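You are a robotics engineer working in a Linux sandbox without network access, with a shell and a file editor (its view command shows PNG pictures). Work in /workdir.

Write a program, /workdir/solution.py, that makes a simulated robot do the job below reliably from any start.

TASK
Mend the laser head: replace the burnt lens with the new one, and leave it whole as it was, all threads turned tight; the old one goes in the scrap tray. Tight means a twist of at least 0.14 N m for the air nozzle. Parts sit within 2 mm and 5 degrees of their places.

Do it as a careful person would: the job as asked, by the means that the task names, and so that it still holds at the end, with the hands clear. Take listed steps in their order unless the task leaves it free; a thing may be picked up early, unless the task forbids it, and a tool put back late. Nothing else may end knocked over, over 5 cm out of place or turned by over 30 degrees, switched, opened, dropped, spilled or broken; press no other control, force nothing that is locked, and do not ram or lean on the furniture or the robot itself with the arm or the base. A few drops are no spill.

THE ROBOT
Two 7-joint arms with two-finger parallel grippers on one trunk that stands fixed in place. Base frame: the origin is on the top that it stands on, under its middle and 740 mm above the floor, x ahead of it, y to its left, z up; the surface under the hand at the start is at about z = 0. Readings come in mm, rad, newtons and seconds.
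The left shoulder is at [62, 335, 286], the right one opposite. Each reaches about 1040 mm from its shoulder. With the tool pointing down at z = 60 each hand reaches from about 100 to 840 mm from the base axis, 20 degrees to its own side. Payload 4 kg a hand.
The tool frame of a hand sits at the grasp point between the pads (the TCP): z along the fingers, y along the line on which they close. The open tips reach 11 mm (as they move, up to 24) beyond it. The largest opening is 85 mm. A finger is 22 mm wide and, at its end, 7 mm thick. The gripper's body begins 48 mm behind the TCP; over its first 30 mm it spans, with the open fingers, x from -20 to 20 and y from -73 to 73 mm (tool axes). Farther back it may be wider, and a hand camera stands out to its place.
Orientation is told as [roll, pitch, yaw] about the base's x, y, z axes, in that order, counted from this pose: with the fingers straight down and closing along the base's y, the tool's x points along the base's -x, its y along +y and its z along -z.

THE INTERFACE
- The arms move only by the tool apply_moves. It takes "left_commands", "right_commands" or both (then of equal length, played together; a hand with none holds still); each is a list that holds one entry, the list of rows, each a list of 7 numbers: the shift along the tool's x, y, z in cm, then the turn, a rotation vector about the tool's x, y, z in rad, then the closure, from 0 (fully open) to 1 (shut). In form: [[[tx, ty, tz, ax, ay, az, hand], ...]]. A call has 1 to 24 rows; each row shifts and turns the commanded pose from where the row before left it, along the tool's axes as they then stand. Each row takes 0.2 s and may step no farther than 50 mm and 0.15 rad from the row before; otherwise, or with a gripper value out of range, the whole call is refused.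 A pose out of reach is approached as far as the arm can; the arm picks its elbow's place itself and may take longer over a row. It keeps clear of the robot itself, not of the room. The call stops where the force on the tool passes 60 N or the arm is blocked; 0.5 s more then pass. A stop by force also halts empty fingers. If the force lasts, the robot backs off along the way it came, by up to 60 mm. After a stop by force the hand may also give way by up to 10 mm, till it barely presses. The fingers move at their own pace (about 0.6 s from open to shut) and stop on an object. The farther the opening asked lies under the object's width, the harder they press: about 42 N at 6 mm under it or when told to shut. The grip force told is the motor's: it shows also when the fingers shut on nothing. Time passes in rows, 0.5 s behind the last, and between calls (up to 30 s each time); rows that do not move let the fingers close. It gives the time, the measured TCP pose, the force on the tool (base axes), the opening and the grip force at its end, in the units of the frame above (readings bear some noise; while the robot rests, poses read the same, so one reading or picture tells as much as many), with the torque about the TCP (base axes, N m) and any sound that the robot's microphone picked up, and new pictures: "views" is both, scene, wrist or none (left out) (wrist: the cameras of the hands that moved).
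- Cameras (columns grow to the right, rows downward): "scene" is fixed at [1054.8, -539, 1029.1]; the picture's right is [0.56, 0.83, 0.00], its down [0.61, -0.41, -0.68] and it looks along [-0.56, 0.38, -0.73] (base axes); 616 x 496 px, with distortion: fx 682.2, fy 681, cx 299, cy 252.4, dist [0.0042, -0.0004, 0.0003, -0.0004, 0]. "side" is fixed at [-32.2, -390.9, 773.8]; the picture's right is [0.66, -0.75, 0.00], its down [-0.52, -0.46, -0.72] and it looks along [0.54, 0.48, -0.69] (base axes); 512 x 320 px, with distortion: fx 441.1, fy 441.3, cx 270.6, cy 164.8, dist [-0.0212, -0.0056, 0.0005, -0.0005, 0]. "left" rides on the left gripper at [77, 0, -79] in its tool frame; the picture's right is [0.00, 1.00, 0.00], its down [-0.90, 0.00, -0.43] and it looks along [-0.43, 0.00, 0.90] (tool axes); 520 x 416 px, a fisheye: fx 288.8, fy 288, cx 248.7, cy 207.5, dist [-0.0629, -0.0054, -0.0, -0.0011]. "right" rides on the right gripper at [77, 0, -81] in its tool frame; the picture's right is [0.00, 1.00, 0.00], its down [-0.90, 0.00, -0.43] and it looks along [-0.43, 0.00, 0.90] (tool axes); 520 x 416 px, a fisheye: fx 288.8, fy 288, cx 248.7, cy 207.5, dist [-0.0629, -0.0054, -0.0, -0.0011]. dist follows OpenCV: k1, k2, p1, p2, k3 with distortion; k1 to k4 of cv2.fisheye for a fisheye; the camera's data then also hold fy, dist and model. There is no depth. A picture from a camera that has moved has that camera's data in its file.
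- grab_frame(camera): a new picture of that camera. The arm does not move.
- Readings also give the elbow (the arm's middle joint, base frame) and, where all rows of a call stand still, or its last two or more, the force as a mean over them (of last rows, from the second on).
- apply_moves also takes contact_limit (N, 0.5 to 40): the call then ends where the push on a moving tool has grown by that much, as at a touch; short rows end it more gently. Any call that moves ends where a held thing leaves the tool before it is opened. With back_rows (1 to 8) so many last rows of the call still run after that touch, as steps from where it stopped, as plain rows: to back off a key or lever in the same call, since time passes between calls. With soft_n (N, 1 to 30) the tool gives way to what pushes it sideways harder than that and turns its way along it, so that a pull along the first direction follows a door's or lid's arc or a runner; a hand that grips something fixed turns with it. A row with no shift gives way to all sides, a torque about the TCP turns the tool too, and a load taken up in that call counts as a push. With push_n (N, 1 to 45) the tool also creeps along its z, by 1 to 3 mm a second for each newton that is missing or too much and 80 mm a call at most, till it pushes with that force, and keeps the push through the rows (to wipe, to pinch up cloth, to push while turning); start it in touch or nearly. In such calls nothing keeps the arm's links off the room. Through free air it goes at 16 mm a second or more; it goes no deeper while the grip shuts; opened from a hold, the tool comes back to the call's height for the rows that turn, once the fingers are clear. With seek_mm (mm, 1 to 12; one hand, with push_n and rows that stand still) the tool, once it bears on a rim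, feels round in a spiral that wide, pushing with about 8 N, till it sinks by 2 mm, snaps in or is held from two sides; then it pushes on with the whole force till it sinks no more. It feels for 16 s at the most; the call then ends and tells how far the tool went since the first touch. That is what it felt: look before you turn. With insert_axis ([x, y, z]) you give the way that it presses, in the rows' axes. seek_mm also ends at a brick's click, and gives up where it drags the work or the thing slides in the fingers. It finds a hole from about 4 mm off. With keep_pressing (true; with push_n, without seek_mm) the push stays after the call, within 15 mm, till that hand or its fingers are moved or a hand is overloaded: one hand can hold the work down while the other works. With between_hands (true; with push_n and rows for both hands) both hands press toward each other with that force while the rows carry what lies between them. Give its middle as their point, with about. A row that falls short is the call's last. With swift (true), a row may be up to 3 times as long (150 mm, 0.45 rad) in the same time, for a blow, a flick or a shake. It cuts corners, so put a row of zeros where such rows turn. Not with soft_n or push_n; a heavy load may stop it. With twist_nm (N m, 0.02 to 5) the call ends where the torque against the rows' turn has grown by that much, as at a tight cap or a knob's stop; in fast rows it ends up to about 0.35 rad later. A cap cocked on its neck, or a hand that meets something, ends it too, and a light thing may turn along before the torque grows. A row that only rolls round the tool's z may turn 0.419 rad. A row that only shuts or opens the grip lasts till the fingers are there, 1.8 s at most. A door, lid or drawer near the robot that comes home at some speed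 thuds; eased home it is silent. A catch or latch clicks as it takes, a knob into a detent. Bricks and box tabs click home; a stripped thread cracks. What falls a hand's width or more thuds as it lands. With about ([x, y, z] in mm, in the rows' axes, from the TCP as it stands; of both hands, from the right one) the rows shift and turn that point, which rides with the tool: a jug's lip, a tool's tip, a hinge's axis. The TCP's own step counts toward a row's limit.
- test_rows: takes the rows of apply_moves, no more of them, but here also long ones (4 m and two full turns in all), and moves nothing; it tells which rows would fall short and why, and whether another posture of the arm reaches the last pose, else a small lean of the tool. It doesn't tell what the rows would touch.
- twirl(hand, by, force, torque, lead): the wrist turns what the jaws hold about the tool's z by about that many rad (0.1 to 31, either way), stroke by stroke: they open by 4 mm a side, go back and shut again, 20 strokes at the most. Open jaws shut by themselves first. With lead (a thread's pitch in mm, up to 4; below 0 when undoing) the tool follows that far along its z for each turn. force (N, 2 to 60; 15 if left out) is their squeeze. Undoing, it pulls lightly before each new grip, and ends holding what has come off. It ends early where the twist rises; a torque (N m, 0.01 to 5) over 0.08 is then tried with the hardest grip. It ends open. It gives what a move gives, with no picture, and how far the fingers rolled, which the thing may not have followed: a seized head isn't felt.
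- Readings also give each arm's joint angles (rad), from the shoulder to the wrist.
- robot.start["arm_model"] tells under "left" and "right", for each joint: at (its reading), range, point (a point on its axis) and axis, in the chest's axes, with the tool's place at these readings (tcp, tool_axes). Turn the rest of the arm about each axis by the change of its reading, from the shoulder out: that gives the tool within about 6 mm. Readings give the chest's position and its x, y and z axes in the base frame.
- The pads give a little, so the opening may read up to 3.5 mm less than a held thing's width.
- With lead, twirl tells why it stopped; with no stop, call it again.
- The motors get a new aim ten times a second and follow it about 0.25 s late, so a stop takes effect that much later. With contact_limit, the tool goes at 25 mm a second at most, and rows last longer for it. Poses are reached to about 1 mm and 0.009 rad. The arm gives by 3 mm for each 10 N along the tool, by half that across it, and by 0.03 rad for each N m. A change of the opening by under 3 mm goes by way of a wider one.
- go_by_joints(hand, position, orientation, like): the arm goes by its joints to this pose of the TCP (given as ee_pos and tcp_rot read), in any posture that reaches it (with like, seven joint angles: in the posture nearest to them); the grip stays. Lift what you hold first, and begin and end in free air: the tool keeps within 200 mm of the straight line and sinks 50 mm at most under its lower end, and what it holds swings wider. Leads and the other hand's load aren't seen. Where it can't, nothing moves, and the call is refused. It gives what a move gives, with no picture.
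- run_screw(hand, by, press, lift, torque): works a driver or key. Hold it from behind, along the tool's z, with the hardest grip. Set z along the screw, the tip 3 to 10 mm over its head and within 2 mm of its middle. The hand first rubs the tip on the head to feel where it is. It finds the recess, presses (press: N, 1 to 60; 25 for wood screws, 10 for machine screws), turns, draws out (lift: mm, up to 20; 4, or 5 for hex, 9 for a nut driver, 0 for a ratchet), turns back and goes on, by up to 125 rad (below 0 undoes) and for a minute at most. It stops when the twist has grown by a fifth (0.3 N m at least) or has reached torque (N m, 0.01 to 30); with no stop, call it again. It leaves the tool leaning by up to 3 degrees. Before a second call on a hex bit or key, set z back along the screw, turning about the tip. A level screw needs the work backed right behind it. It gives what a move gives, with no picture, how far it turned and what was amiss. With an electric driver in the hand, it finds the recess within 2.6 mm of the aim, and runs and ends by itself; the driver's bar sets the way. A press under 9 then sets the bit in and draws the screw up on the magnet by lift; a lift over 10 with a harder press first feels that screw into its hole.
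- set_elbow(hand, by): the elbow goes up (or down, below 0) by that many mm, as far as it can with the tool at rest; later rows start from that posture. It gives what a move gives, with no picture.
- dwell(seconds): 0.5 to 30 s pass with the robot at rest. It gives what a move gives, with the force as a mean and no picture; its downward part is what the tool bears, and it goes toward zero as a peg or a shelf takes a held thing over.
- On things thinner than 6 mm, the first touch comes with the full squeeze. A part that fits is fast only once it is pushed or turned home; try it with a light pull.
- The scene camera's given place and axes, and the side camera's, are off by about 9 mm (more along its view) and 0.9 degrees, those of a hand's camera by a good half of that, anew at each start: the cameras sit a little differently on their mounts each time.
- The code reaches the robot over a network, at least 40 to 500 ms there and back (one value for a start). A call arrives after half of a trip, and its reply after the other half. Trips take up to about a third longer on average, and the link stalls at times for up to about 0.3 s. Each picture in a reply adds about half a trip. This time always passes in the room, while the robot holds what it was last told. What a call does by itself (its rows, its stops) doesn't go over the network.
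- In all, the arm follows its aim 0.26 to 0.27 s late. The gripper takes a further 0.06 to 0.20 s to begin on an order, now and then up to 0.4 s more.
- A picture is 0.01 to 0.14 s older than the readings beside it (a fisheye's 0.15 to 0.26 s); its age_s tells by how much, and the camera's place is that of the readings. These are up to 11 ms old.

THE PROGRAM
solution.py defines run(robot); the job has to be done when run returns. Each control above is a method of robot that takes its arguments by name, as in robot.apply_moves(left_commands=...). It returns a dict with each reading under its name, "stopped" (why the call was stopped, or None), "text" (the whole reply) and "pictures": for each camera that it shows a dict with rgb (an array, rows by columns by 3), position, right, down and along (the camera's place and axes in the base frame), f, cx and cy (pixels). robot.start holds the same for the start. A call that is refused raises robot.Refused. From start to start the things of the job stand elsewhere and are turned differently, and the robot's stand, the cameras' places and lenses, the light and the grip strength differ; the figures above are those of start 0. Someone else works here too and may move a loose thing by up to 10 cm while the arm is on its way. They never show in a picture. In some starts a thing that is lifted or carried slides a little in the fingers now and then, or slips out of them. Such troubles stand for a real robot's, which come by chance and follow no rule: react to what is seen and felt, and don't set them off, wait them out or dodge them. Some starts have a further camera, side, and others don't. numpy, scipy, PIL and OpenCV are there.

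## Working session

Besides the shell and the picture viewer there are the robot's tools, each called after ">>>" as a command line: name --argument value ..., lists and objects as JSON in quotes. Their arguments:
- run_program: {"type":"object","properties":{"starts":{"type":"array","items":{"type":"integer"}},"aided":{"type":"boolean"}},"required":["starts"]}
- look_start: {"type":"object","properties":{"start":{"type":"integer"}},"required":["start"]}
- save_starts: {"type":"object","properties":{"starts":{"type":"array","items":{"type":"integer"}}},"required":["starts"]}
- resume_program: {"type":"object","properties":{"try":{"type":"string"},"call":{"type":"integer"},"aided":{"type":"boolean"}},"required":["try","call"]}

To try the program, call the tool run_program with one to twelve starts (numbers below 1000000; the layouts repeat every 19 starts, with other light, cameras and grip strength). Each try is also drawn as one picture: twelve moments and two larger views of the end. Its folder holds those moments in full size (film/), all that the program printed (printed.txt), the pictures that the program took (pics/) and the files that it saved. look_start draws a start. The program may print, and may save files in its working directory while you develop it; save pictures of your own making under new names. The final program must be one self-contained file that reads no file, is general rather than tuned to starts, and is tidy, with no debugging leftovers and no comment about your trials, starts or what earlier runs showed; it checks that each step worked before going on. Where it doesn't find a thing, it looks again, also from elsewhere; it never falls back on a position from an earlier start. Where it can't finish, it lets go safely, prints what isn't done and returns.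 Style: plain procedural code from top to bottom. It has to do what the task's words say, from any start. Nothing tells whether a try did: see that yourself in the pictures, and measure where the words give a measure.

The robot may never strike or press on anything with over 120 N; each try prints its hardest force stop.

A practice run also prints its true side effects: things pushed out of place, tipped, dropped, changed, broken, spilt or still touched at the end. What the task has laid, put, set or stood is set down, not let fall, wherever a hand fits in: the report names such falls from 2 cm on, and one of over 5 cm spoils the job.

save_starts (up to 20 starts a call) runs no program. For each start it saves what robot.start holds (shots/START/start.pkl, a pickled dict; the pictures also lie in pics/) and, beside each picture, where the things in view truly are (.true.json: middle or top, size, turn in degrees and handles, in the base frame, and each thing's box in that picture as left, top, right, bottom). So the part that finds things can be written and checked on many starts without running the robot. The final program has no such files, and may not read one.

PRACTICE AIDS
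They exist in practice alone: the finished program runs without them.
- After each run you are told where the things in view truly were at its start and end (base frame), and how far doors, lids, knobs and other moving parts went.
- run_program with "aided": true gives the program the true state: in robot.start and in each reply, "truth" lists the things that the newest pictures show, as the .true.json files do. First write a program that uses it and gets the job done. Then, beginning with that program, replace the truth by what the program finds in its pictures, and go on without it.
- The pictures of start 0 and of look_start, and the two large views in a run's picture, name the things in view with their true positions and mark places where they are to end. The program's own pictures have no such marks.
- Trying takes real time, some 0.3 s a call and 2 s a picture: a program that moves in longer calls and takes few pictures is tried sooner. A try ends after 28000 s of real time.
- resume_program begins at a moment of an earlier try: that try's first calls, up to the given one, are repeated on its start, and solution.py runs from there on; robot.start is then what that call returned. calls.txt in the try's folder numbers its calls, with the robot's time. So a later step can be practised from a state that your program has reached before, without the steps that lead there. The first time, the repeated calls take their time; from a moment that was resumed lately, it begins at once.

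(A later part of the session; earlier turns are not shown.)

```bash
cd /workdir && sed -n 420,860p main.py
```

```text
    rows, (position, axes) = [], tool_pose()
    for next_position, next_axes in poses:
        shift = axes.T @ (next_position - position) / 10
        rotation = Rotation.from_matrix(axes.T @ next_axes).as_rotvec()
        rows.append([float(value) for value in (*shift, *rotation, job.closure)])
        position, axes = next_position, next_axes
    return rows


def holding():
    return job.held is not None and abs(job.now['right_grip_width'] - job.held.width + 1) < 3


def held_top():
    position, axes = tool_pose()
    return position + axes @ job.hold_top


def check_held():
    """Raise Mishap if the held part is gone."""
    if job.held is not None and not holding():
        dbg('SLIPPED', job.held.name, tool_pose()[0], job.now['right_grip_width'])  #D
        note_lying(job.held, at_height(held_top(), job.held.height))
        job.lost, job.held = job.held, None
        raise Mishap()


def play(rows, **options):
    """Play rows and tell why they were stopped, if they were."""
    reply = note(job.robot.apply_moves(right_commands=[rows], **options))
    check_held()
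    return reply['stopped']


def follow(poses, **options):
    """Go through poses; tell whether the tool came to the last one without a stop."""
    for first in range(0, len(poses), 24):
        batch = poses[first:first + 24]
        if play(rows_through(batch), **options) or np.linalg.norm(tool_pose()[0] - batch[-1][0]) > 7:
            return False
    return True


def move(position, axes=None, step=40.0, **options):
    """Go straight to a nearby pose."""
    start = tool_pose()
    axes = start[1] if axes is None else axes
    yaw_change = wrap(tilt_and_yaw(axes)[1] - tilt_and_yaw(start[1])[1])
    return follow(leg(start, (position, axes), yaw_change, step), **options)


def settle(position, axes, within=0.45):
    """Go to a pose and correct until the tool stands right over it."""
    for _ in range(5):
        if not move(position, axes, 10.0) or gap(tool_pose()[0], position) < within:
            break


def route(position, axes):
    """The lowest way up, across and down to a pose that keeps the hand and its load clear."""
    here, axes_here = tool_pose()
    outline = np.concatenate([hand_outline(job.now['right_grip_width']), load_outline()])
    yaw_change = wrist_roll(position, axes)[1]
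    lowest = max(here[2], position[2])
    ways = []
    for level in [lowest] + [z for z in (90, 130, 170, 210, 260, 330) if z > lowest + 10]:
        start, end = (at_height(here, level), axes_here), (at_height(position, level), axes)
        points = np.concatenate([p + outline @ a.T for p, a in leg(start, end, yaw_change, 15.0)])
        ways.append((min(clearance(points), 15.0), -level))
    level = -max(ways)[1]
    start, end = (at_height(here, level), axes_here), (at_height(position, level), axes)
    step = 40.0 if job.held is None else 30.0
    return (leg((here, axes_here), start, 0.0, step) + leg(start, end, yaw_change, step)
            + leg(end, (position, axes), 0.0, step))


def travel(position, axes):
    """Take the route to a pose; if the arm falls short, back up the way it came and try once more."""
    for _ in range(2):
        way = route(position, axes)
        if follow(way):
            return
        dbg('TRAVEL SHORT', position, tool_pose()[0], job.now['stopped'])  #D
        passed = int(np.argmin([np.linalg.norm(pose[0] - tool_pose()[0]) for pose in way]))
        move(way[max(passed - 3, 0)][0] + 20 * UP)
        note(job.robot.set_elbow(hand='right', by=150))
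    raise Stuck('the arm did not get where it should')


def reachable(position, axes, rise):
    """Whether the arm can take the route to `rise` above a pose, and go down to it."""
    way = route(position + rise * UP, axes)
    way = way[::-1][::len(way) // 22 + 1][::-1] + [(position, axes)]
    return 'every row is in reach' in job.robot.test_rows(right_commands=[rows_through(way)])['text']


def choose_pose(point, anchor, opening, leans=LEANS, awkward=lambda axes: 0.0, without=(), rise=40.0):
    """The tool pose in reach that brings `anchor` (tool frame) to `point` with most room and least effort."""
    outline = hand_outline(opening)
    options = []
    for lean in leans:
        for yaw in np.arange(36) * np.pi / 18:
            axes = tool_axes(yaw, lean)
            position = point - axes @ anchor
            position[2] = max(position[2], 3 - (outline[:6] @ axes[2]).min())
            spans = [np.linalg.norm(wrist_offset(at_height(position, z), axes))
                     for z in (position[2], max(position[2] + rise, 160))]
            roll, yaw_change = wrist_roll(position, axes)
            room = clearance(position + outline @ axes.T, without)
            cost = (max(WRIST_REACH[0] - min(spans), 0) + max(max(spans) - WRIST_REACH[1], 0)
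                    + 60 * max(abs(roll) - 2.2, 0) + 0.5 * abs(yaw_change) + 40 * abs(lean) + awkward(axes)
                    + max(20 - room, 0) + 5 * max(6 - room, 0))
            if room > -15:
                options.append((cost, position, axes))
    options.sort(key=lambda option: option[0])
    for cost, position, axes in options[:40]:
        if reachable(position, axes, rise):
            dbg('  pose', position, 'yaw', tilt_and_yaw(axes)[1], 'tilt', tilt_and_yaw(axes)[0][:2], 'cost', cost, 'rank', [o[0] for o in options].index(cost))  #D
            return position, axes
    raise Stuck('a place is out of reach')


def set_opening(width):
    job.closure = float(np.clip(1 - width / 85, 0, 1))
    play([[0.0] * 6 + [job.closure]])


def lower_to(position, step=2.0, limit=4.0):
    """Go gently down to a position; tell whether something stopped the tool twice at the same height."""
    height = np.inf
    for _ in range(8):
        if move(position, step=step, contact_limit=limit):
            return False
        before, height = height, tool_pose()[0][2]
        if before - height < 0.4:
            break
    return True


def rise(distance, step=10.0):
    move(tool_pose()[0] + distance * UP, step=step)


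# ---------------------------------------------------------------- looking

def look():
    """A view from the hand camera, taken when the arm has come to rest."""
    note(job.robot.dwell(seconds=0.5))
    check_held()
    return make_view(job.robot.grab_frame(camera='right')['pictures']['right'], job.mount, job.wood_tone)


def look_at(point, distance):
    """Look straight down on a point, with the TCP `distance` above it, and bring the map up to date."""
    travel(*choose_pose(point, np.array([70.0, 0.0, distance]), job.now['right_grip_width'], rise=0.0))
    view = look()
    add_to_map(view)
    return view


def lookouts(guess):
    """Points to look at for a thing: where it should be, then around there and around the head."""
    yield at_height(guess, 0.0), 170.0
    yield at_height(guess, 0.0), 300.0
    for middle, radius in ((guess, 120.0), (job.head, 220.0)):
        for point in at_height(middle, 0.0) + radius * circle(5):
            if map_value(job.to_tall, point) > 0 and 250 < gap(point, RIGHT_SHOULDER) < 720:
                yield point, 280.0


def head_likeness(views, middle, reach):
    """A grid of places and how much each looks like something black and red that stands alone on the wood."""
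    points = square(middle, reach + 92, 4.0)
    wood = np.max([sample(view, view['wood'], points) for view in views], 0)
    score = ring_share(wood, 72, 90, 4.0) ** 2 * (1.2 - ring_share(wood, 0, 30, 4.0))
    for colour, height, most, least in (('dark', 25, 0.5, 0.0), ('red', 50, 0.2, 0.1)):
        shares = [ring_share(sample(view, view[colour], points + height * UP), 0, 30, 4.0) for view in views]
        score = score * (least + np.sqrt(np.minimum(shares, most)).mean(0))
    return points, score * (gap(points, middle) <= reach)


def calibrate(views, tip, mount=None):
    """Fit the nozzle's tip and the camera's mount to views from several sides; also give the second worst miss."""
    reach, mount = (24.0, np.zeros(6)) if mount is None else (4.0, mount)
    views = [dict(view, pose=camera_pose(view, mount)) for view in views]
    seen = [project(view, fit_part([view], NOZZLE, [*tip, 0, 0], [reach, reach, 0, 0, 0])[0][:3]) for view in views]

    def errors(values):
        point = at_height(values, tip[2])
        pixels = [project(dict(view, pose=camera_pose(view, values[2:])), point) for view in views]
        return np.concatenate([np.ravel(np.subtract(pixels, seen)) / 0.2, values[2:5] / 5, values[5:] / 0.009])

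    fit = optimize.least_squares(errors, [*tip[:2], *mount], loss='soft_l1', x_scale=[1] * 5 + [0.003] * 3)
    dbg('  residuals', fit.fun[:-6] * 0.2)  #D
    misses = 0.2 * np.linalg.norm(fit.fun[:-6].reshape(-1, 2), axis=1)
    return at_height(fit.x, tip[2]), fit.x[2:], np.sort(misses)[-2]


def see_tray(view):
    """The corners of the tray's rim, if the view shows all of it."""
    points = square(at_height(view['pose'][0], TRAY_RIM), 480, 2.0)
    orange = ndimage.binary_closing(sample(view, view['orange'], points) > 0.5, iterations=2)
    patches = ndimage.label(ndimage.binary_fill_holes(orange))[0]
    areas = np.bincount(patches.ravel()) * 4.0
    for patch in np.flatnonzero(areas > 7500)[1:]:
        box = cv2.minAreaRect(points[patches == patch][:, :2].astype(np.float32))
        dbg('  tray', np.array(box[0]), np.array(box[1]), box[2], areas[patch])  #D
        if 79 < min(box[1]) < 100 and 103 < max(box[1]) < 126 and areas[patch] > 0.8 * np.prod(box[1]):
            return np.pad(cv2.boxPoints(box).astype(float), ((0, 0), (0, 1)))
    return None


def in_the_open(view, part, points):
    """Which points lie over the table with neither the hand nor another known thing in the line of sight."""
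    camera, cylinders = view['pose'][0], obstacles((part.name,))
    right, down = np.moveaxis((project(view, points) - [view['cx'], view['cy']]) / view['f'], -1, 0)
    free = (down < 0.03) | (np.abs(right) > 0.38 + 1.3 * down)
    for z in range(0, int(stack_top()), 12):
        on_ray = points + (camera - points) * (z - points[..., 2:]) / (camera[2] - points[..., 2:])
        free &= map_value(job.to_tall, on_ray) > 0
        for cylinder in cylinders[(cylinders[:, 2] > 8) & (cylinders[:, 3] > z)]:
            free &= gap(on_ray, cylinder) > cylinder[2] - 8
    return free


def see_standing(view, part, points, match):
    """The best pose of an upright part among points that match its colours, its edge strength and its match."""
    likely = np.argsort(-match.ravel())[:min((match > 0.15).sum(), 30000)]
    points, match = points.reshape(-1, 3)[likely], match.ravel()[likely]
    if not len(likely):
        return None, 0.0, 0.0
    score = match * edge_strength(view, part, np.pad(points, ((0, 0), (0, 2))))
    found = []
    for _ in range(3):
        index = score.argmax()
        found.append((*fit_part([view], part, [*points[index], 0, 0], [2, 2, 0, 0, 0]), match[index]))
        score[gap(points, points[index]) < 5] = 0
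    return max(found, key=lambda option: option[1] * np.sqrt(option[2]))


def see_fallen(view, part, middle, reach):
    """The best pose of a part on its side, and the strength of its outline there."""
    step = part.width / 14
    points = square(at_height(middle, part.width / 2), reach, step)
    share = ring_share(sample(view, view[part.colour], points), 0, part.width / 4, step)
    share *= in_the_open(view, part, points) & (gap(points, middle) <= reach) & (gap(points, job.head) > 36)
    points = points.reshape(-1, 3)[np.argsort(-share.ravel())[:np.clip((share > 0.5).sum(), 1, 2000)]]
    rough = []
    for axis in circle(36):
        poses = np.hstack([points + part.height / 2 * axis, np.tile(tilt_of(axis)[:2], (len(points), 1))])
        rough.append(best_cell(poses, outline_strength(view, part, poses)))
    rough.sort(key=lambda option: -option[1])
    fits = [fit_part([view], part, pose, [4, 4, 0, 0.15, 0.15], outline_strength, 300) for pose, _ in rough[:3]]
    pose, strength = max(fits, key=lambda option: option[1])
    return np.array([*pose[:3], *(pose[3:] / np.linalg.norm(pose[3:]) * np.pi / 2)]), strength


def see_upright(view, part, middle, reach):
    """The best pose of a part that stands on the table within `reach` of a point, its edge strength and its match."""
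    points, match = colour_match(view, part, at_height(middle, part.height), reach)
    match *= in_the_open(view, part, points) & (gap(points, job.head) > (60 if part is NOZZLE else 30))
    return see_standing(view, part, points, match)


def see_part(view, part, middle, reach):
    """The rough pose of a part that stands or lies on the table within `reach` of a point, or None."""
    pose, strength, match = see_upright(view, part, middle, reach)
    dbg('  see', part.name, pose, 'edge', strength, 'match', match)  #D
    if match < 0.8 or part is NOZZLE and strength < part.edge + 2:
        fallen, outline = see_fallen(view, part, middle, reach)
        dbg('  fallen', fallen, outline)  #D
        if outline > part.outline:
            return fallen
    return pose if strength > part.edge + (1 if part is NOZZLE else 0) else None


def find_part(part):
    """Look for a part on the table, from elsewhere too; give its rough pose and a view from straight above it."""
    for point, distance in lookouts(job.lying.get(part.name, job.head)):
        view = look_at(point, distance)
        pose = see_part(view, part, view['pose'][0], min(1.2 * view['pose'][0][2], 360))
        for _ in range(3):
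            if pose is None:
                break
            note_lying(part, pose[:3], axis_of(pose))
            if gap(job.lying[part.name], point) < 25 and distance < 200:
                tray = see_tray(view)
                job.tray = job.tray if tray is None else tray
                return pose, view
            point, distance = at_height(job.lying[part.name], 0.0), 170.0
            view = look_at(point, distance)
            pose = see_part(view, part, point, 130.0)
        job.lying.pop(part.name, None)
    raise Stuck(f'the {part.name} was not found')


def find_tray():
    """Look at the tray from straight above, after searching for it if it is not where it was."""
    for point, distance in lookouts(job.head if job.tray is None else job.tray.mean(0)):
        tray = see_tray(look_at(point, distance))
        if tray is not None and gap(tray.mean(0), point) > 40:
            job.tray = tray
            tray = see_tray(look_at(tray.mean(0), 170.0))
        if tray is not None:
            job.tray = tray
            return
    raise Stuck('the scrap tray was not found')


def is_at(view, part, top, within):
    """Whether a view shows the part upright with its top at this place."""
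    pose, strength = fit_part([view], part, [*top, 0, 0], [6, 6, 0, 0, 0])
    share = sample(view, view[part.colour], pose[None, :3] + 12.5 * circle(24)[None]).mean()
    dbg('  is_at', part.name, tool_pose()[1].T @ (pose[:3] - top), 'edge', strength, 'colour', share)  #D
    return strength > part.edge + 1 and (share > 0.3 or part is NOZZLE) and gap(pose, top) < within


# ---------------------------------------------------------------- handling parts

def grasp_pose(part, top, axis=UP, leans=LEANS, without=()):
    """A pose with the fingers closing across the part; one that is to be stood up is met from near its top."""
    def awkward(axes):
        return 300 * abs(axes[:, 1] @ axis) + (0 if part is BURNT_LENS else 70) * abs(lean_in_hand(axes, axis))

    return choose_pose(top - part.pinch * axis, np.array([0.0, 0.0, part.pad]), part.opening, leans, awkward,
                       (part.name, *without))


def grip(part, top, axis=UP):
    """Shut the fingers on a part and note how it lies in them; tell whether it is held."""
    set_opening(part.width - 9)
    position, axes = tool_pose()
    lean = lean_in_hand(axes, axis)
    job.held, job.hold_axis = part, np.array([np.sin(lean), 0.0, -np.cos(lean)])
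    job.hold_top = axes.T @ (top - position) * [1, 0, 1]
    dbg('  grip', part.name, job.now['right_grip_width'], job.now['right_gripper_force'], 'hold', job.hold_top, lean, job.now['right_wrist_force'])  #D
    if not holding():
        job.held = None
        set_opening(part.opening)
    return job.held is not None


def let_go(room=None):
    """Take any push off the held part and open the fingers."""
    if upward_force() > 3:
        rise(min((upward_force() - 1.5) / 3, 4.0))
    part, job.held = job.held, None
    set_opening(part.opening if room is None else part.width + room)


def sits_as_gripped():
    """Look at the part in the fingers and note how it lies there; tell whether it has kept its place."""
    view = look()
    part, (position, axes) = job.held, tool_pose()
    start = np.array([*held_top(), *tilt_of(axes @ job.hold_axis)[:2]])
    pose, strength = fit_part([view], part, start, [8, 8, 0, 0.4, 0.4])
    shift = axes.T @ (pose - start)[:3]
    lean = lean_in_hand(axes, axis_of(pose)) - lean_in_hand(axes, axis_of(start))
    dbg('  hold', part.name, job.hold_top, 'shift', shift, 'lean', lean, 'edge', strength)  #D
    if (strength > part.edge + 1 and abs(shift[0]) < 2.2 and abs(shift[1]) < 3
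            and abs(lean) < (0.08 if part is NOZZLE else 0.13)):
        job.hold_top = job.hold_top + shift * [0.0 if part is NOZZLE else 0.5, 1, 0]
        return True
    if part is NOZZLE:
        pose, strength = fit_part([view], part, start - [0, 0, 16, 0, 0], [8, 8, 20, 0.3, 0.3])
        job.hold_top, job.hold_axis = axes.T @ (pose[:3] - position), axes.T @ axis_of(pose)
    dbg('SLID', part.name, shift, lean, strength, job.hold_top, job.hold_axis)  #D
    return False


def rim_contrast(view, top):
    """How much lighter a ring's rim looks from above than what lies just inside it; little if it is upside down."""
    rings = top + np.array([12.5, 9.3])[:, None, None] * circle(24)
    rim, inside = np.median(sample(view, view['rgb'].mean(-1), rings), 1)
    return np.log((rim + 8) / (inside + 8))


def look_closely(part, top, far_view, slack, without=()):
    """The pose of a part whose top is seen near `top` from far, within `slack` of that height, or None."""
    position, axes = grasp_pose(part, top, without=without)
    set_opening(part.opening)
    travel(position + (part.pinch + part.pad + slack + (20 if part is NOZZLE else 2)) * UP, axes)
    views = [far_view, look()]
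    tilt = 0.45 if part is NOZZLE else 0.0
    pose, strength = fit_part(views, part, [*top, 0, 0], [4, 4, slack, tilt, tilt])
    match = colour_match(views[1], part, pose[:3], 8.0)[1].max()
    dbg('  two views', pose, strength, 'match', match, 'rim', rim_contrast(far_view, pose[:3]))  #D
    if strength < part.edge:
        return None
    if part is not NOZZLE and strength > 5.5 and pose[2] + 8 * rim_contrast(far_view, pose[:3]) < part.height - 1:
        dbg('OVERTURNED', part.name)  #D
        return np.array([*pose[:2], 0.0, np.pi, 0.0])
    if match < 0.1:
        return None
    if np.linalg.norm(pose[3:]) > 0.14:
        return pose
    for height in (part.height, part.seat):
        if -4 < pose[2] - height < 1.5:
            pose[2] = height
    return fit_part(views[1:], part, [*pose[:3], 0, 0], [3, 3, 0, 0, 0])[0]


def pick_up(part, pose, without=()):
    """Grip a part that lies loose and lift it; tell whether it is held."""
    top, axis = pose[:3], axis_of(pose)
    position, axes = tool_pose()
    if axis[2] == 1 and gap(position, top) < 25:
        position = top - part.pinch * UP - part.pad * axes[:, 2]
    else:
        position, axes = grasp_pose(part, top, axis, without=without)
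        set_opening(part.opening)
        travel(position + (part.height + 20) * UP, axes)
    settle(at_height(position, tool_pose()[0][2]), axes, 1.0)
    if lower_to(position, 5.0, 6.0):
        rise(2.0)
    else:
        settle(position, axes, 0.7)
    if tool_pose()[0][2] < position[2] + 12 and grip(part, top, axis):
        job.lying.pop(part.name, None)
        return True
    rise(50.0)
    return False


def pick_from_table(part):
    """Find a loose part and lift it; tell whether it stood upright on the bare table."""
    for _ in range(6):
        pose, view = find_part(part)
        if axis_of(pose)[2] == 1:
            pose = look_closely(part, pose[:3] + 2 * UP, view, 8.0)
        if pose is not None and pick_up(part, pose):
            rise(25.0)
            return axis_of(pose)[2] == 1 and pose[2] == part.height
    raise Stuck(f'the {part.name} could not be picked up')


def carry_to(place, above, leans, opening, **wishes):
    """Bring the held part to at least `above` over a place; give the tool's axes there."""
    point = place + max(job.held.height, job.held.width) / 2 * UP
    position, axes = choose_pose(point, load_outline().mean(0), opening, leans, rise=above, **wishes)
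    travel(position + above * UP, axes)
```

```bash
cd /workdir && sed -n 860,1320p main.py
```

```text
    travel(position + above * UP, axes)
    return axes


def load_height():
    """The height of the held part's lowest point."""
    position, axes = tool_pose()
    return position[2] + (load_outline() @ axes[2]).min()


def set_down(floor):
    """Lower the held part until it rests; tell whether that is at the height of the floor under it."""
    lower_to(tool_pose()[0] - (load_height() - floor + 12) * UP, 3.0)
    dbg('  set down', load_height() - floor, upward_force())  #D
    return load_height() < floor + 12


def put_on_table():
    """Set the held part on a free spot: upright if the hand can lean that far, else pointing another way."""
    leans = lean_in_hand(np.eye(3), job.hold_axis) - np.array([0, 1, -1, 2, -2]) * np.pi / 2
    choice = np.argmax((leans > LEANS[0] - 0.3) & (leans < LEANS[-1] + 0.3))
    lean = np.clip(leans[choice], LEANS[0], LEANS[-1])
    part, across, taken = job.held, tool_pose()[1][:, 1], []

    def awkward(axes):
        return 50 * np.linalg.norm(axes[:, 0] * [1, 1, 0] - across) if choice else 0.0

    for _ in range(4):
        taken.append(free_spot(taken))
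        axes = carry_to(taken[-1], np.clip(load_height(), 18, NOZZLE.height + 6), [lean], part.opening, awkward=awkward)
        if set_down(0.0):
            note_lying(part, held_top(), axes @ job.hold_axis)
            let_go()
            rise(part.pinch + 35)
            return
        rise(30.0)
    raise Stuck(f'no free spot was found for the {part.name}')


def empty_hand():
    """Let go of a part that is still on the head, or stand one that is carried on the table."""
    if job.held in job.stack:
        let_go()
        rise(job.stack[-1].pinch + 35)
    elif job.held is not None:
        put_on_table()


def comes_off():
    """Pull lightly at the gripped part; tell whether it rose."""
    position = tool_pose()[0]
    move(position + 9 * UP, step=1.0, contact_limit=6)
    dbg('  pull', tool_pose()[0] - position, job.now['right_wrist_force'], job.now['stopped'])  #D
    if tool_pose()[0][2] > position[2] + 4:
        return True
    move(position)
    return False


def lift_off_stack():
    """Draw the gripped top part straight up until it is clear of the rest."""
    part = job.stack.pop()
    rise(8.0, 2.0)
    for _ in range(2):
        rise(max(stack_top() + 15 - (held_top()[2] - part.height), 0), 5.0)
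        if part is not NOZZLE or sits_as_gripped():
            break


def grip_top_ring():
    part = job.stack[-1]
    top = at_height(job.head, part.seat)
    position, axes = grasp_pose(part, top, leans=(0.0,), without=('head',))
    set_opening(part.opening)
    travel(position + 35 * UP, axes)
    if is_at(look(), part, top, 3.0):
        settle(position + 14 * UP, axes, 1.0)
        if not lower_to(position, 4.0, 6.0):
            settle(position, axes)
            if grip(part, top):
                return
    raise Mishap()


def sinks_home(position):
    """Lower the held part until the tool is at a position, feeling round if need be; tell whether it is seated.

    A nozzle that has slid in the fingers is seated higher up, which shows in that its thread holds it."""
    for attempt in range(3):
        if attempt < 2:
            lower_to(position - 3 * UP)
        else:
            play([[0.0] * 6 + [job.closure]] * 2, push_n=8, seek_mm=3, insert_axis=(-tool_pose()[1][2]).tolist())
            dbg('SEEK', job.held.name, tool_pose()[0] - position, job.now['right_wrist_force'])  #D
        dbg('  down', tool_pose()[0] - position, job.now['right_wrist_force'])  #D
        if tool_pose()[0][2] < position[2] + 1.3 or job.held is NOZZLE and not comes_off():
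            return True
    return False


def put_on_head():
    """Lower the held part into its seat and let go; tell whether it went in."""
    part = job.held
    top = at_height(job.head, part.seat)
    depth = stack_top() - (part.seat - part.height)
    if part is NOZZLE:
        rise(30.0)
        if not sits_as_gripped():
            return False
    lean = lean_in_hand(np.eye(3), job.hold_axis)
    axes = carry_to(top - part.height * UP, depth + 16, [lean], part.opening, without=('head',))
    for _ in range(3):
        if not sits_as_gripped():
            break
        position = top - axes @ job.hold_top
        settle(position + (depth + 3) * UP, axes)
        dbg('  above', held_top() - top)  #D
        if sinks_home(position):
            let_go()
            job.stack.append(part)
            return True
        move(at_height(tool_pose()[0], position[2] + depth + 12), step=4.0)
    return False


# ---------------------------------------------------------------- the thread

def roll(angle, step, **options):
    """Turn the tool about its own axis, clockwise from above; give the angle turned and whether it was stopped."""
    yaw = tilt_and_yaw(tool_pose()[1])[1]
    count = int(abs(angle) / step) + 1
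    turned, stopped = 0.0, None
    for first in range(0, count, 24):
        rows = min(count - first, 24)
        stopped = play([[0.0] * 5 + [angle / count, job.closure]] * rows, **options)
        before, yaw = yaw, tilt_and_yaw(tool_pose()[1])[1]
        turned += wrap(before - yaw - np.sign(angle) * 2.5) + np.sign(angle) * 2.5
        if stopped:
            break
    dbg('  roll', angle, turned, stopped, job.now['right_torque'][2], tool_pose()[0], job.now['right_wrist_force'], 'j7', job.now['right_joint angles'][6], job.now['right_elbow'])  #D
    return turned, bool(stopped)


def nozzle_top():
    return at_height(job.head, NOZZLE_TOP + THREAD_LENGTH * np.clip(job.undone / THREAD_ANGLE, 0, 1))


def straddle_nozzle(top, wrist):
    """Set the open fingers around the nozzle on the head, with the last joint near `wrist`."""
    position = top - NOZZLE.pinch * UP
    job.held = None
    set_opening(NOZZLE.opening)
    if np.linalg.norm(tool_pose()[0] - position) > 12:
        axes = upright_axes(position, wrist)
        travel(top + 35 * UP, axes)
        settle(top + 25 * UP, axes, 1.0)
        if lower_to(position, 8.0, 8.0):
            raise Stuck('the fingers did not get around the air nozzle')
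    else:
        roll(np.clip(job.now['right_joint angles'][6] - wrist, -STROKE, STROKE), 0.4)
    settle(position, tool_axes(tilt_and_yaw(tool_pose()[1])[1]), 0.7)


def grip_nozzle(wrist):
    straddle_nozzle(nozzle_top(), wrist)
    if not grip(NOZZLE, nozzle_top()):
        raise Mishap()


def turn_nozzle(angle, step, **options):
    """Turn the gripped nozzle and keep count of it; tell whether the turn was stopped."""
    turned, stopped = roll(angle, step, **options)
    job.undone -= turned
    return stopped


def unscrew_nozzle():
    """Undo the nozzle until a light pull lifts it; it stays in the fingers."""
    for _ in range(16):
        grip_nozzle(-STROKE / 2)
        left = THREAD_ANGLE + 0.4 - job.undone
        if job.undone < 1:
            turn_nozzle(-0.6, 0.1)
            stopped = turn_nozzle(0.6 - STROKE, 0.4)
        elif left > STROKE + 0.5:
            stopped = turn_nozzle(-STROKE, 0.4, twist_nm=0.15)
        else:
            stopped = turn_nozzle(-np.clip(left, 0.8, STROKE), 0.15, twist_nm=0.12)
        if (stopped or job.undone > THREAD_ANGLE) and comes_off():
            job.hold_top, job.undone = np.array([0.0, 0.0, -NOZZLE.pinch]), THREAD_ANGLE
            return
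        if stopped:
            turn_nozzle(0.8, 0.15, twist_nm=0.12)
    raise Stuck('the air nozzle did not come off')


def turns_tight():
    """Go on turning in small steps; tell whether the twist came up to a tight thread's."""
    for _ in range(16):
        if job.now['right_torque'][2] > TIGHT_TWIST:
            return True
        turn_nozzle(0.04, 0.05)
    return False


# ---------------------------------------------------------------- the steps

def park_left_arm(head):
    """Swing the left arm outward, upper arm upright, until it leaves room over the head."""
    here = np.array(job.now['left_ee_pos']) - LEFT_SHOULDER
    needed = np.arcsin(np.clip((head[1] + 260 - LEFT_SHOULDER[1]) / 310, -0.3, 0.7))
    bearing = float(max(needed, np.arctan2(here[1], here[0])))
    position = at_height(LEFT_SHOULDER + 310 * np.array([np.cos(bearing), np.sin(bearing), 0]), 450)
    try:
        note(job.robot.go_by_joints(hand='left', position=position.tolist(), orientation=[0.0, 0.0, bearing + 0.7],
                                    like=[-bearing, 0.0, 0.0, 1.4, 0.0, 1.74, 2.45]))
    except job.robot.Refused as refusal:
        dbg('PARK REFUSED', refusal)  #D
        shift = DOWN.T @ (position - job.now['left_ee_pos']) / 10
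        note(job.robot.apply_moves(left_commands=[[[*map(float, shift / 16), 0.0, 0.0, 0.0, 0.0]] * 16]))
    dbg('left', job.now['left_ee_pos'], job.now['left_elbow'], job.now['stopped'])  #D


def view_from(position, roll, shift=0.0):
    """A view with the tool upright at a position, or shifted so that the camera comes nearer to being over it."""
    axes = upright_axes(position, roll)
    travel(position - shift * axes[:, 0], axes)
    return look()


def find_head():
    """Find the head, then use the nozzle's tip to learn how the hand camera sits on its mount."""
    views = [make_view(picture) for picture in job.robot.start['pictures'].values()]
    refuted = []
    for lookout in ([300, -50, 340], [480, -100, 340], [280, 120, 340], [400, -250, 340]):
        for view in views:
            add_to_map(view)
        points, score = head_likeness(views, MAP_MIDDLE, 420)
        for place in refuted:
            score[gap(points, place) < 60] *= 0.3
        for column in ROBOT_COLUMNS:
            score[gap(points, column) < column[2] + 70] = 0
        place = best_cell(points, score)[0]
        park_left_arm(place)
        high = [view_from(place + 300 * UP, roll) for roll in (1.6, -1.6)]
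        job.wood_tone = high[0]['wood tone']
        job.head = at_height(best_cell(*head_likeness(high, place, 44))[0], NOZZLE_TOP)
        dbg('head', place, job.head)  #D
        low = [view_from(at_height(job.head, z), roll, shift) for z, roll, shift in
               ((240, -1.6, 40), (178, -1.6, 0), (178, 0, 50), (178, 0, 0), (178, 1.6, 0), (178, 1.6, 60), (250, 1.6, 0))]
        tip, mount, error = calibrate(low, job.head)
        dbg('calibrated', tip, mount[:3], mount[3:] * 1000, error)  #D
        if error < 1.2:
            job.head, job.mount = tip, mount
            for wrist in (1.6, -1.6):
                straddle_nozzle(tip + 5 * UP, wrist)
                low.append(look())
            tip, mount, error = calibrate(low, job.head, mount)
            dbg('calibrated', tip, mount[:3], mount[3:] * 1000, error)  #D
            job.head, job.mount = tip, mount
            survey([dict(view, pose=camera_pose(view, mount)) for view in high + low])
            return
        job.head = None
        refuted.append(place)
        views += [high[0], view_from(np.array(lookout, float), 0.0)]
    raise Stuck('the laser head was not found')


def survey(views):
    """Map the table anew from calibrated views, and note where the tray and the new lens are."""
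    job.bare[:] = False
    for view in views:
        job.tray = see_tray(view) if job.tray is None else job.tray
        add_to_map(view)
    for view in views:
        pose, strength, match = see_upright(view, NEW_LENS, job.head, 350.0)
        dbg('  survey', pose, strength, match)  #D
        if strength > NEW_LENS.edge and match > 0.5:
            note_lying(NEW_LENS, pose[:3])
            break
    dbg_map()  #D


def see_on_head(part):
    """The pose of a part that lies topmost on the head, in its seat or not, or None."""
    seat = at_height(job.head, part.seat)
    view = look_at(seat, 110.0)
    slack = 22.0 if part is NOZZLE else 8.0
    pose, strength, match = see_standing(view, part, *colour_match(view, part, seat + (slack - 4) * UP, 18.0))
    dbg('ON HEAD', part.name, pose, strength, match)  #D
    if strength < part.edge - 0.5 or match < 0.4:
        return None
    if part is NOZZLE and is_at(view, AIR_RING, at_height(job.head, AIR_RING.seat), 6.0):
        return None
    job.lying.pop(part.name, None)
    return look_closely(part, pose[:3], view, slack, ('head',))


def take_stock():
    """After a mishap, see what is still on the head, take off what may sit there wrong, and find what has fallen."""
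    empty_hand()
    set_opening(RING['opening'])
    rise(30.0)
    lost, job.lost = job.lost, None
    if lost is not None and lost not in job.stack:
        job.stack.append(lost)
    while job.stack:
        part = job.stack[-1]
        pose = see_on_head(part)
        if pose is None:
            job.missing.append(job.stack.pop())
        elif (axis_of(pose)[2] == 1 and gap(pose, job.head) < 3 and -5 < pose[2] - part.seat < 1.5
              and (part is NOZZLE or part is not lost)):
            break
        elif not pick_up(part, pose, ('head',)):
            raise Mishap()
        elif comes_off():
            lift_off_stack()
            put_on_table()
        else:
            empty_hand()
            break
    while job.missing:
        find_part(job.missing[-1])
        job.missing.pop()
    job.in_doubt = False


def take_off_top():
    """Take the top part off the head; the burnt lens stays in the hand, the others are stood on the table."""
    if job.stack[-1] is NOZZLE:
        unscrew_nozzle()
    else:
        grip_top_ring()
    lift_off_stack()
    if job.held is not BURNT_LENS:
        put_on_table()


def scrap_burnt_lens():
    """Lay the burnt lens in the middle of the tray and see that it lies there."""
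    if job.held is None:
        pick_from_table(BURNT_LENS)
    find_tray()
    carry_to(at_height(job.tray.mean(0), TRAY_FLOOR), 25.0, LEANS, BURNT_LENS.width + 10)
    if not set_down(TRAY_FLOOR):
        rise(30.0)
        return
    note_lying(BURNT_LENS, held_top())
    let_go(10.0)
    rise(50.0)
    find_part(BURNT_LENS)
    inside = cv2.pointPolygonTest(job.tray[:, :2].astype(np.float32), job.lying[BURNT_LENS.name][:2], True)
    dbg('  inside', inside)  #D
    job.scrapped = inside > 12


def fit_next_part():
    """Take the next part from the table and seat it. A grip that is in doubt is taken anew from the table."""
    part = MENDED[len(job.stack)]
    if not pick_from_table(part):
        put_on_table()
        job.in_doubt = bool(job.stack)
    elif put_on_head():
        if part is not NOZZLE:
            rise(32.0)
            if not is_at(look(), part, at_height(job.head, part.seat), 2.5):
                raise Mishap()
    else:
        put_on_table()
        job.misses += 1
        if job.misses % 2 == 0 and job.stack:
            raise Mishap()


def tighten_nozzle():
    """Run the nozzle down its thread until the twist shows that it is tight. One that sits wrong is taken off."""
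    for _ in range(12):
        grip_nozzle(STROKE / 2)
        left = job.undone - 1.5
        angle, step = (min(left, STROKE), 0.4) if left > 0.5 else (STROKE - 1, 0.1)
        if turn_nozzle(angle, step, twist_nm=0.1) and turns_tight():
            break
    dbg('undone', job.undone)  #D
    seated = job.now['right_torque'][2] > TIGHT_TWIST and job.undone < 2.5
    job.undone = 0.0 if seated else job.undone
    let_go()
    rise(75.0)
    job.tight = seated and is_at(look(), NOZZLE, job.head, 2.0)
    if not job.tight:
        take_off_top()
        raise Mishap()


def steps_left():
    """What remains to be done, going by what is on the head and in the tray."""
    worn = job.stack[::-1] if BURNT_LENS in job.stack else []
    steps = [('find the laser head', find_head)] if job.head is None else []
    if job.in_doubt:
        steps.append(('see where the parts are', take_stock))
    steps += [(f'take the {part.name} off', take_off_top) for part in worn]
    if not job.scrapped:
        steps.append(('put the burnt lens in the scrap tray', scrap_burnt_lens))
    steps += [(f'fit the {part.name}', fit_next_part) for part in MENDED[len(job.stack) - len(worn):]]
    if not job.tight:
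        steps.append(('turn the air nozzle tight', tighten_nozzle))
    return steps


def clear_hand():
    """Put down what is still held and lift the hand away."""
    try:
        empty_hand()
    except (Mishap, Stuck, job.robot.Refused):
        if holding():
            job.held = None
            lower_to(at_height(tool_pose()[0], 20.0), 5.0)
        set_opening(NOZZLE.opening)
    rise(max(240 - tool_pose()[0][2], 0), 30.0)


def run(robot):
    vars(job).update(robot=robot, now=dict(robot.start), closure=0.0, mount=np.zeros(6), wood_tone=None,
                     bare=np.zeros(map_points().shape[:2], bool), head=None, tray=None, lying={}, held=None,
                     stack=list(WORN), undone=0.0, scrapped=False, tight=False,
                     in_doubt=False, lost=None, missing=[], misses=0, failures=0)
    dbg_resume()  #D
    for _ in range(MOST_STEPS):
        if not steps_left():
            break
        name, step = steps_left()[0]
        try:
            dbg_step(name)  #D
            step()
        except Mishap:
            dbg('MISHAP', name)  #D
            job.in_doubt = True
        except (Stuck, robot.Refused) as trouble:
            print(f'A try to {name} failed: {trouble}.')
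            job.failures += 1
            job.in_doubt = job.head is not None
            if job.failures == MOST_FAILURES:
                break
    clear_hand()
    undone = '; '.join(name for name, _ in steps_left())
    print(f'Not done: {undone}.' if undone else 'The laser head is mended.')
```

```bash
cd /workdir && cat dev.py build.py ed.py summ.py && cat t19.py && ls | head -100
```

```text
# ======== development hooks
import pickle, time, traceback
np.set_printoptions(precision=2, suppress=True, linewidth=200)
RESUME = __RESUME__
_log = []
def dbg(*a):
    s = ' '.join(('%.3f' % x if isinstance(x, (float, np.floating)) else str(x)) for x in a)
    with open('log.txt', 'a') as f: f.write('%4d %s\n' % (job.robot.n, s))
    if s[:1].isupper() or s.startswith('end'): print('%4d %s' % (job.robot.n, s[:110]))
def dbg_map():
    im = np.stack([job.bare * 255, (job.to_tall > 0) * 255, job.bare * 255], -1).astype(np.uint8)
    cv2.imwrite('map.png', im[::-1, ::-1])
PARTS = {p.name: p for p in WORN + MENDED}
def dbg_resume():
    if RESUME:
        st = pickle.load(open(RESUME[0], 'rb'))
        job.robot.n = st.pop('n')
        vars(job).update(st)
        job.held, job.lost = PARTS.get(job.held), PARTS.get(job.lost)
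        job.stack, job.missing = [PARTS[n] for n in job.stack], [PARTS[n] for n in job.missing]
def dbg_step(name):
    st = {k: v for k, v in vars(job).items() if k not in ('robot', 'now')}
    for k in ('held', 'lost'): st[k] = st[k] and st[k].name
    for k in ('stack', 'missing'): st[k] = [p.name for p in st[k]]
    st['n'] = job.robot.n
    pickle.dump(st, open('state_%03d.pkl' % job.robot.n, 'wb'))
    dbg('==', name, 't', job.now['t'], 'real', round(time.time() - job.robot.t0))
class Proxy:
    def __init__(self, robot):
        self.r = robot; self.n = 0; self.start = robot.start; self.Refused = robot.Refused; self.t0 = time.time()
        self.f = open('trace.txt', 'w'); self.last = {}
    def __getattr__(self, name):
        def call(**kw):
            r = getattr(self.r, name)(**kw); self.n += 1
            rows = kw.get('right_commands')
            o = {k: v for k, v in kw.items() if 'commands' not in k}
            if name == 'test_rows': self.f.write('%d test %s\n' % (self.n, r['text'][:150].replace('\n', ' ')))
            elif name == 'grab_frame':
                T = {t['name']: (t.get('centre'), t.get('tilt')) for t in r.get('truth', [])}
                self.f.write('%d pic %s\n' % (self.n, {k: v for k, v in T.items() if self.last.get(k) != v})); self.last.update(T)
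            else:
                self.f.write('%d %s %s %s t %s p %s r %s F %s Tz %s w %s j7 %s el %s %s\n' % (self.n, name[:5], len(rows[0]) if rows else '', o or '', r.get('t'), r.get('right_ee_pos'), r.get('right_tcp_rot'), r.get('right_wrist_force'), r.get('right_torque', [0] * 3)[2], r.get('right_grip_width'), r.get('right_joint angles', [0] * 7)[6], r.get('right_elbow', [0] * 3)[2], r.get('stopped') or ''))
                snd = [l for l in r['text'].split('\n') if 'sound' in l.lower() or 'heard' in l.lower()]
                if snd: dbg('SOUND', snd)
                if r.get('stopped') and name == 'apply_moves' and 'contact_limit' not in kw and 'twist_nm' not in kw: dbg('STOP', r['stopped'])
            self.f.flush()
            return r
        return call
_run = run
def run(robot):
    p = Proxy(robot)
    try: _run(p)
    except Exception: print(traceback.format_exc())
    dbg('end t', job.now['t'], 'real', round(time.time() - p.t0))
import sys,re
src=open('/workdir/main.py').read()
if sys.argv[1]=='final':
    out=''.join(l for l in src.splitlines(True) if not l.rstrip().endswith('#D'))
else:
    out=src+open('/workdir/dev.py').read().replace('__RESUME__',repr((sys.argv[2],)) if len(sys.argv)>2 else 'None')
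    if sys.argv[1].endswith('.py'): out+=open(sys.argv[1]).read()
compile(out,'solution.py','exec')
open('/workdir/solution.py','w').write(out)
def sub(a,b,f='main.py'):
    s=open(f).read(); assert s.count(a)==1,(s.count(a),a[:70]); open(f,'w').write(s.replace(a,b))
def fn(name,b,f='main.py'):
    s=open(f).read(); i=s.index('\ndef '+name+'(')+1
    j=s.find('\n\n\n',i); j=len(s) if j<0 else j
    open(f,'w').write(s[:i]+b.strip('\n')+s[j:] if b.strip() else s[:i]+s[j+3:])
import sys,glob,re
for d in sorted(glob.glob('runs/%s_*'%sys.argv[1])):
    try: L=open(d+'/log.txt').read().split('\n')
    except: continue
    T=open(d+'/trace.txt').read().split('\n')
    F=[(max(map(abs,eval(g[1]))),l.split()[0]) for l in T if (g:=re.search(r' F (\[.*?\])',l))]
    el=min(float(g[1]) for l in T if (g:=re.search(r' el (\S+)',l)))
    print(d[5:],'maxF',max(F),'elbow',el,'steps',sum('==' in l for l in L),[l.split('undone')[1] for l in L if ' undone ' in l], [l[5:] for l in L if l[5:8]=='end'])
from rv import *
from multiprocessing import Pool
m.dbg=lambda *a:None
cv2.setNumThreads(1)
def one(r):
    P=pics(r); ks=list(P); st=state(r); out=[]
    L=open(r+'/log.txt').read()
    heads=[(int(g[1]),np.array(g[2].split(),float)) for g in re.finditer(r'(\d+) head \[.*?\] \[(.*?)\]',L)]
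    for n,h in heads:
        i=ks.index(n)-1; row=[]; pos=[]
        for k in ks[i:i+9]:
            pic=picture(P[k][0]); v=m.make_view(pic,np.zeros(6),st['wood_tone'])
            p,s=m.fit_part([v],m.NOZZLE,[*h,0,0],[24,24,0,0,0]); pos.append(p[:2])
            true=m.project(dict(v,pose=m.camera_pose(v,st['mount'])),st['head'])
            row.append('%4.1f/%-4.1f'%(s,min(99,np.linalg.norm(m.project(v,p[:3])-true))))
        out.append('%-11s %s gap %.1f'%(r[5:],' '.join(row),m.gap(pos[0],pos[1])))
    return out
if __name__=='__main__':
    with Pool(2) as P:
        for o in P.map(one,sorted(glob.glob('runs/029_*')+glob.glob('runs/031_start2?')+glob.glob('runs/031_start19')+glob.glob('runs/028_start[01346]'))): print('\n'.join(o))
__pycache__
a.png
build.py
cal.py
crop.py
dev.py
e1.py
e2.py
e3.py
e4.py
e5.py
ed.py
gather.py
lib.py
main.py
main_v1.py
main_v2.py
main_v3.py
mkset.py
mkset2.py
mont.py
mounts.pkl
pics
r12.pkl
r14.pkl
runs
rv.py
s_fallen.pkl
set.pkl
set2.pkl
shots
solution.py
start0
summ.py
t1.py
t10.py
t11.py
t12.py
t13.py
t14.py
t15.py
t16.py
t17.py
t18.py
t19.py
t2.py
t3.py
t4.py
t5.py
t6.py
t7.py
t8.py
t9.py
vis.py
x1.py
```

```bash
cd /workdir && cat rv.py; python summ.py 031 | cut -c1-220 | head -120
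```

```text
import main as m, numpy as np, glob, json, pickle, cv2, re, os
from vis import save
np.set_printoptions(precision=2,suppress=True,linewidth=200)
m.dbg=lambda *a:print('    ',*[round(float(x),3) if isinstance(x,(float,np.floating)) else x for x in a])
m.dbg_map=lambda:None
PARTS={p.name:p for p in m.WORN+m.MENDED}
def rd(r): return r if '/' in str(r) else sorted(glob.glob(f'runs/{r}*'))[0]
def pics(r):
    r=rd(r); L=open(r+'/trace.txt').read().split('\n'); out={}
    fs=[f for f in sorted(glob.glob(r+'/pics/*_right.png'),key=lambda f:int(os.path.basename(f).split('_')[0])) if '/000_' not in f]
    ns=[]; last=None
    for l in L:
        if ' pic ' in l: ns.append((int(l.split()[0]),last))
        elif ' p [' in l: last=l
    fs=fs[len(fs)-len(ns):] if len(fs)>len(ns) else fs
    return {n:(f,l) for (n,l),f in zip(ns,fs)}
def picture(f):
    j=json.load(open(f[:-4]+'.json')); j=j.get('camera',j) if isinstance(j.get('camera'),dict) else j
    p={k:(np.array(v) if isinstance(v,list) else v) for k,v in j.items()}
    p['rgb']=cv2.imread(f)[...,::-1].copy(); return p
def state(r,n=10**6):
    fs=[f for f in sorted(glob.glob(rd(r)+'/state_*.pkl')) if int(f[-7:-4])<=n]
    st=pickle.load(open(fs[-1],'rb')); vars(m.job).update(st); m.job.stack=[PARTS[n] for n in st.get('stack',[])]; m.job.held=PARTS.get(st['held']); m.job.lying={k:(v if len(v)==4 else [*v[:2],15,v[2]]) for k,v in st['lying'].items()}; return st
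def view(r,n,mount=None):
    st=state(r); f,l=pics(r)[n]
    v=m.make_view(picture(f),st['mount'] if mount is None else mount,st['wood_tone'])
    g=re.search(r' p (\[.*?\]) r (\[.*?\])',l); v['p']=np.array(eval(g[1])); v['R']=m.Rotation.from_euler('xyz',eval(g[2])).as_matrix()@m.DOWN
    return v
def overlay(v,part,pose,half=50,sc=4):
    c=m.project(v,pose[:3]-[0,0,5]); x0,y0=int(c[0])-half,int(c[1])-half
    A=np.array([[sc,0,-sc*x0],[0,sc,-sc*y0]],float); im=cv2.warpAffine(v['rgb'],A,(2*half*sc,2*half*sc),flags=cv2.INTER_CUBIC)
    ax=m.turn([*pose[3:],0])
    for r,d,s in part.edges:
        for q in m.project(v,pose[:3]-d*ax[:,2]+r*m.circle(24)@ax.T): cv2.circle(im,(int(round((q[0]-x0)*sc)),int(round((q[1]-y0)*sc))),1,(255,0,255),-1)
    return im
031_start11 maxF (6.5, '71') elbow 444.3 steps 12 [] ['end t 745.900 real 722']
031_start14 maxF (5.8, '287') elbow 438.6 steps 11 [' 0.114'] ['end t 488.200 real 501']
031_start16 maxF (5.1, '60') elbow 397.7 steps 11 [' 0.087'] ['end t 471.500 real 507']
031_start17 maxF (4.0, '57') elbow 484.2 steps 14 [' 0.097'] ['end t 629.200 real 607']
031_start19 maxF (6.4, '52') elbow 471.3 steps 11 [' 0.173'] ['end t 461.500 real 518']
031_start20 maxF (4.1, '49') elbow 455.4 steps 12 [' 0.071'] ['end t 526.700 real 546']
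031_start21 maxF (4.7, '47') elbow 438.2 steps 11 [' 0.058'] ['end t 454.800 real 486']
031_start22 maxF (6.8, '55') elbow 354.9 steps 20 [' 0.099'] ['end t 734.100 real 708']
031_start23 maxF (4.1, '373') elbow 398.5 steps 11 [' 0.067'] ['end t 553.400 real 601']
031_start24 maxF (5.1, '71') elbow 375.3 steps 28 [' 0.107'] ['end t 939.300 real 905']
031_start25 maxF (6.9, '296') elbow 465.4 steps 11 [' 0.112'] ['end t 497.600 real 532']
031_start26 maxF (4.5, '75') elbow 452.4 steps 13 [' 0.136'] ['end t 506.400 real 559']
```

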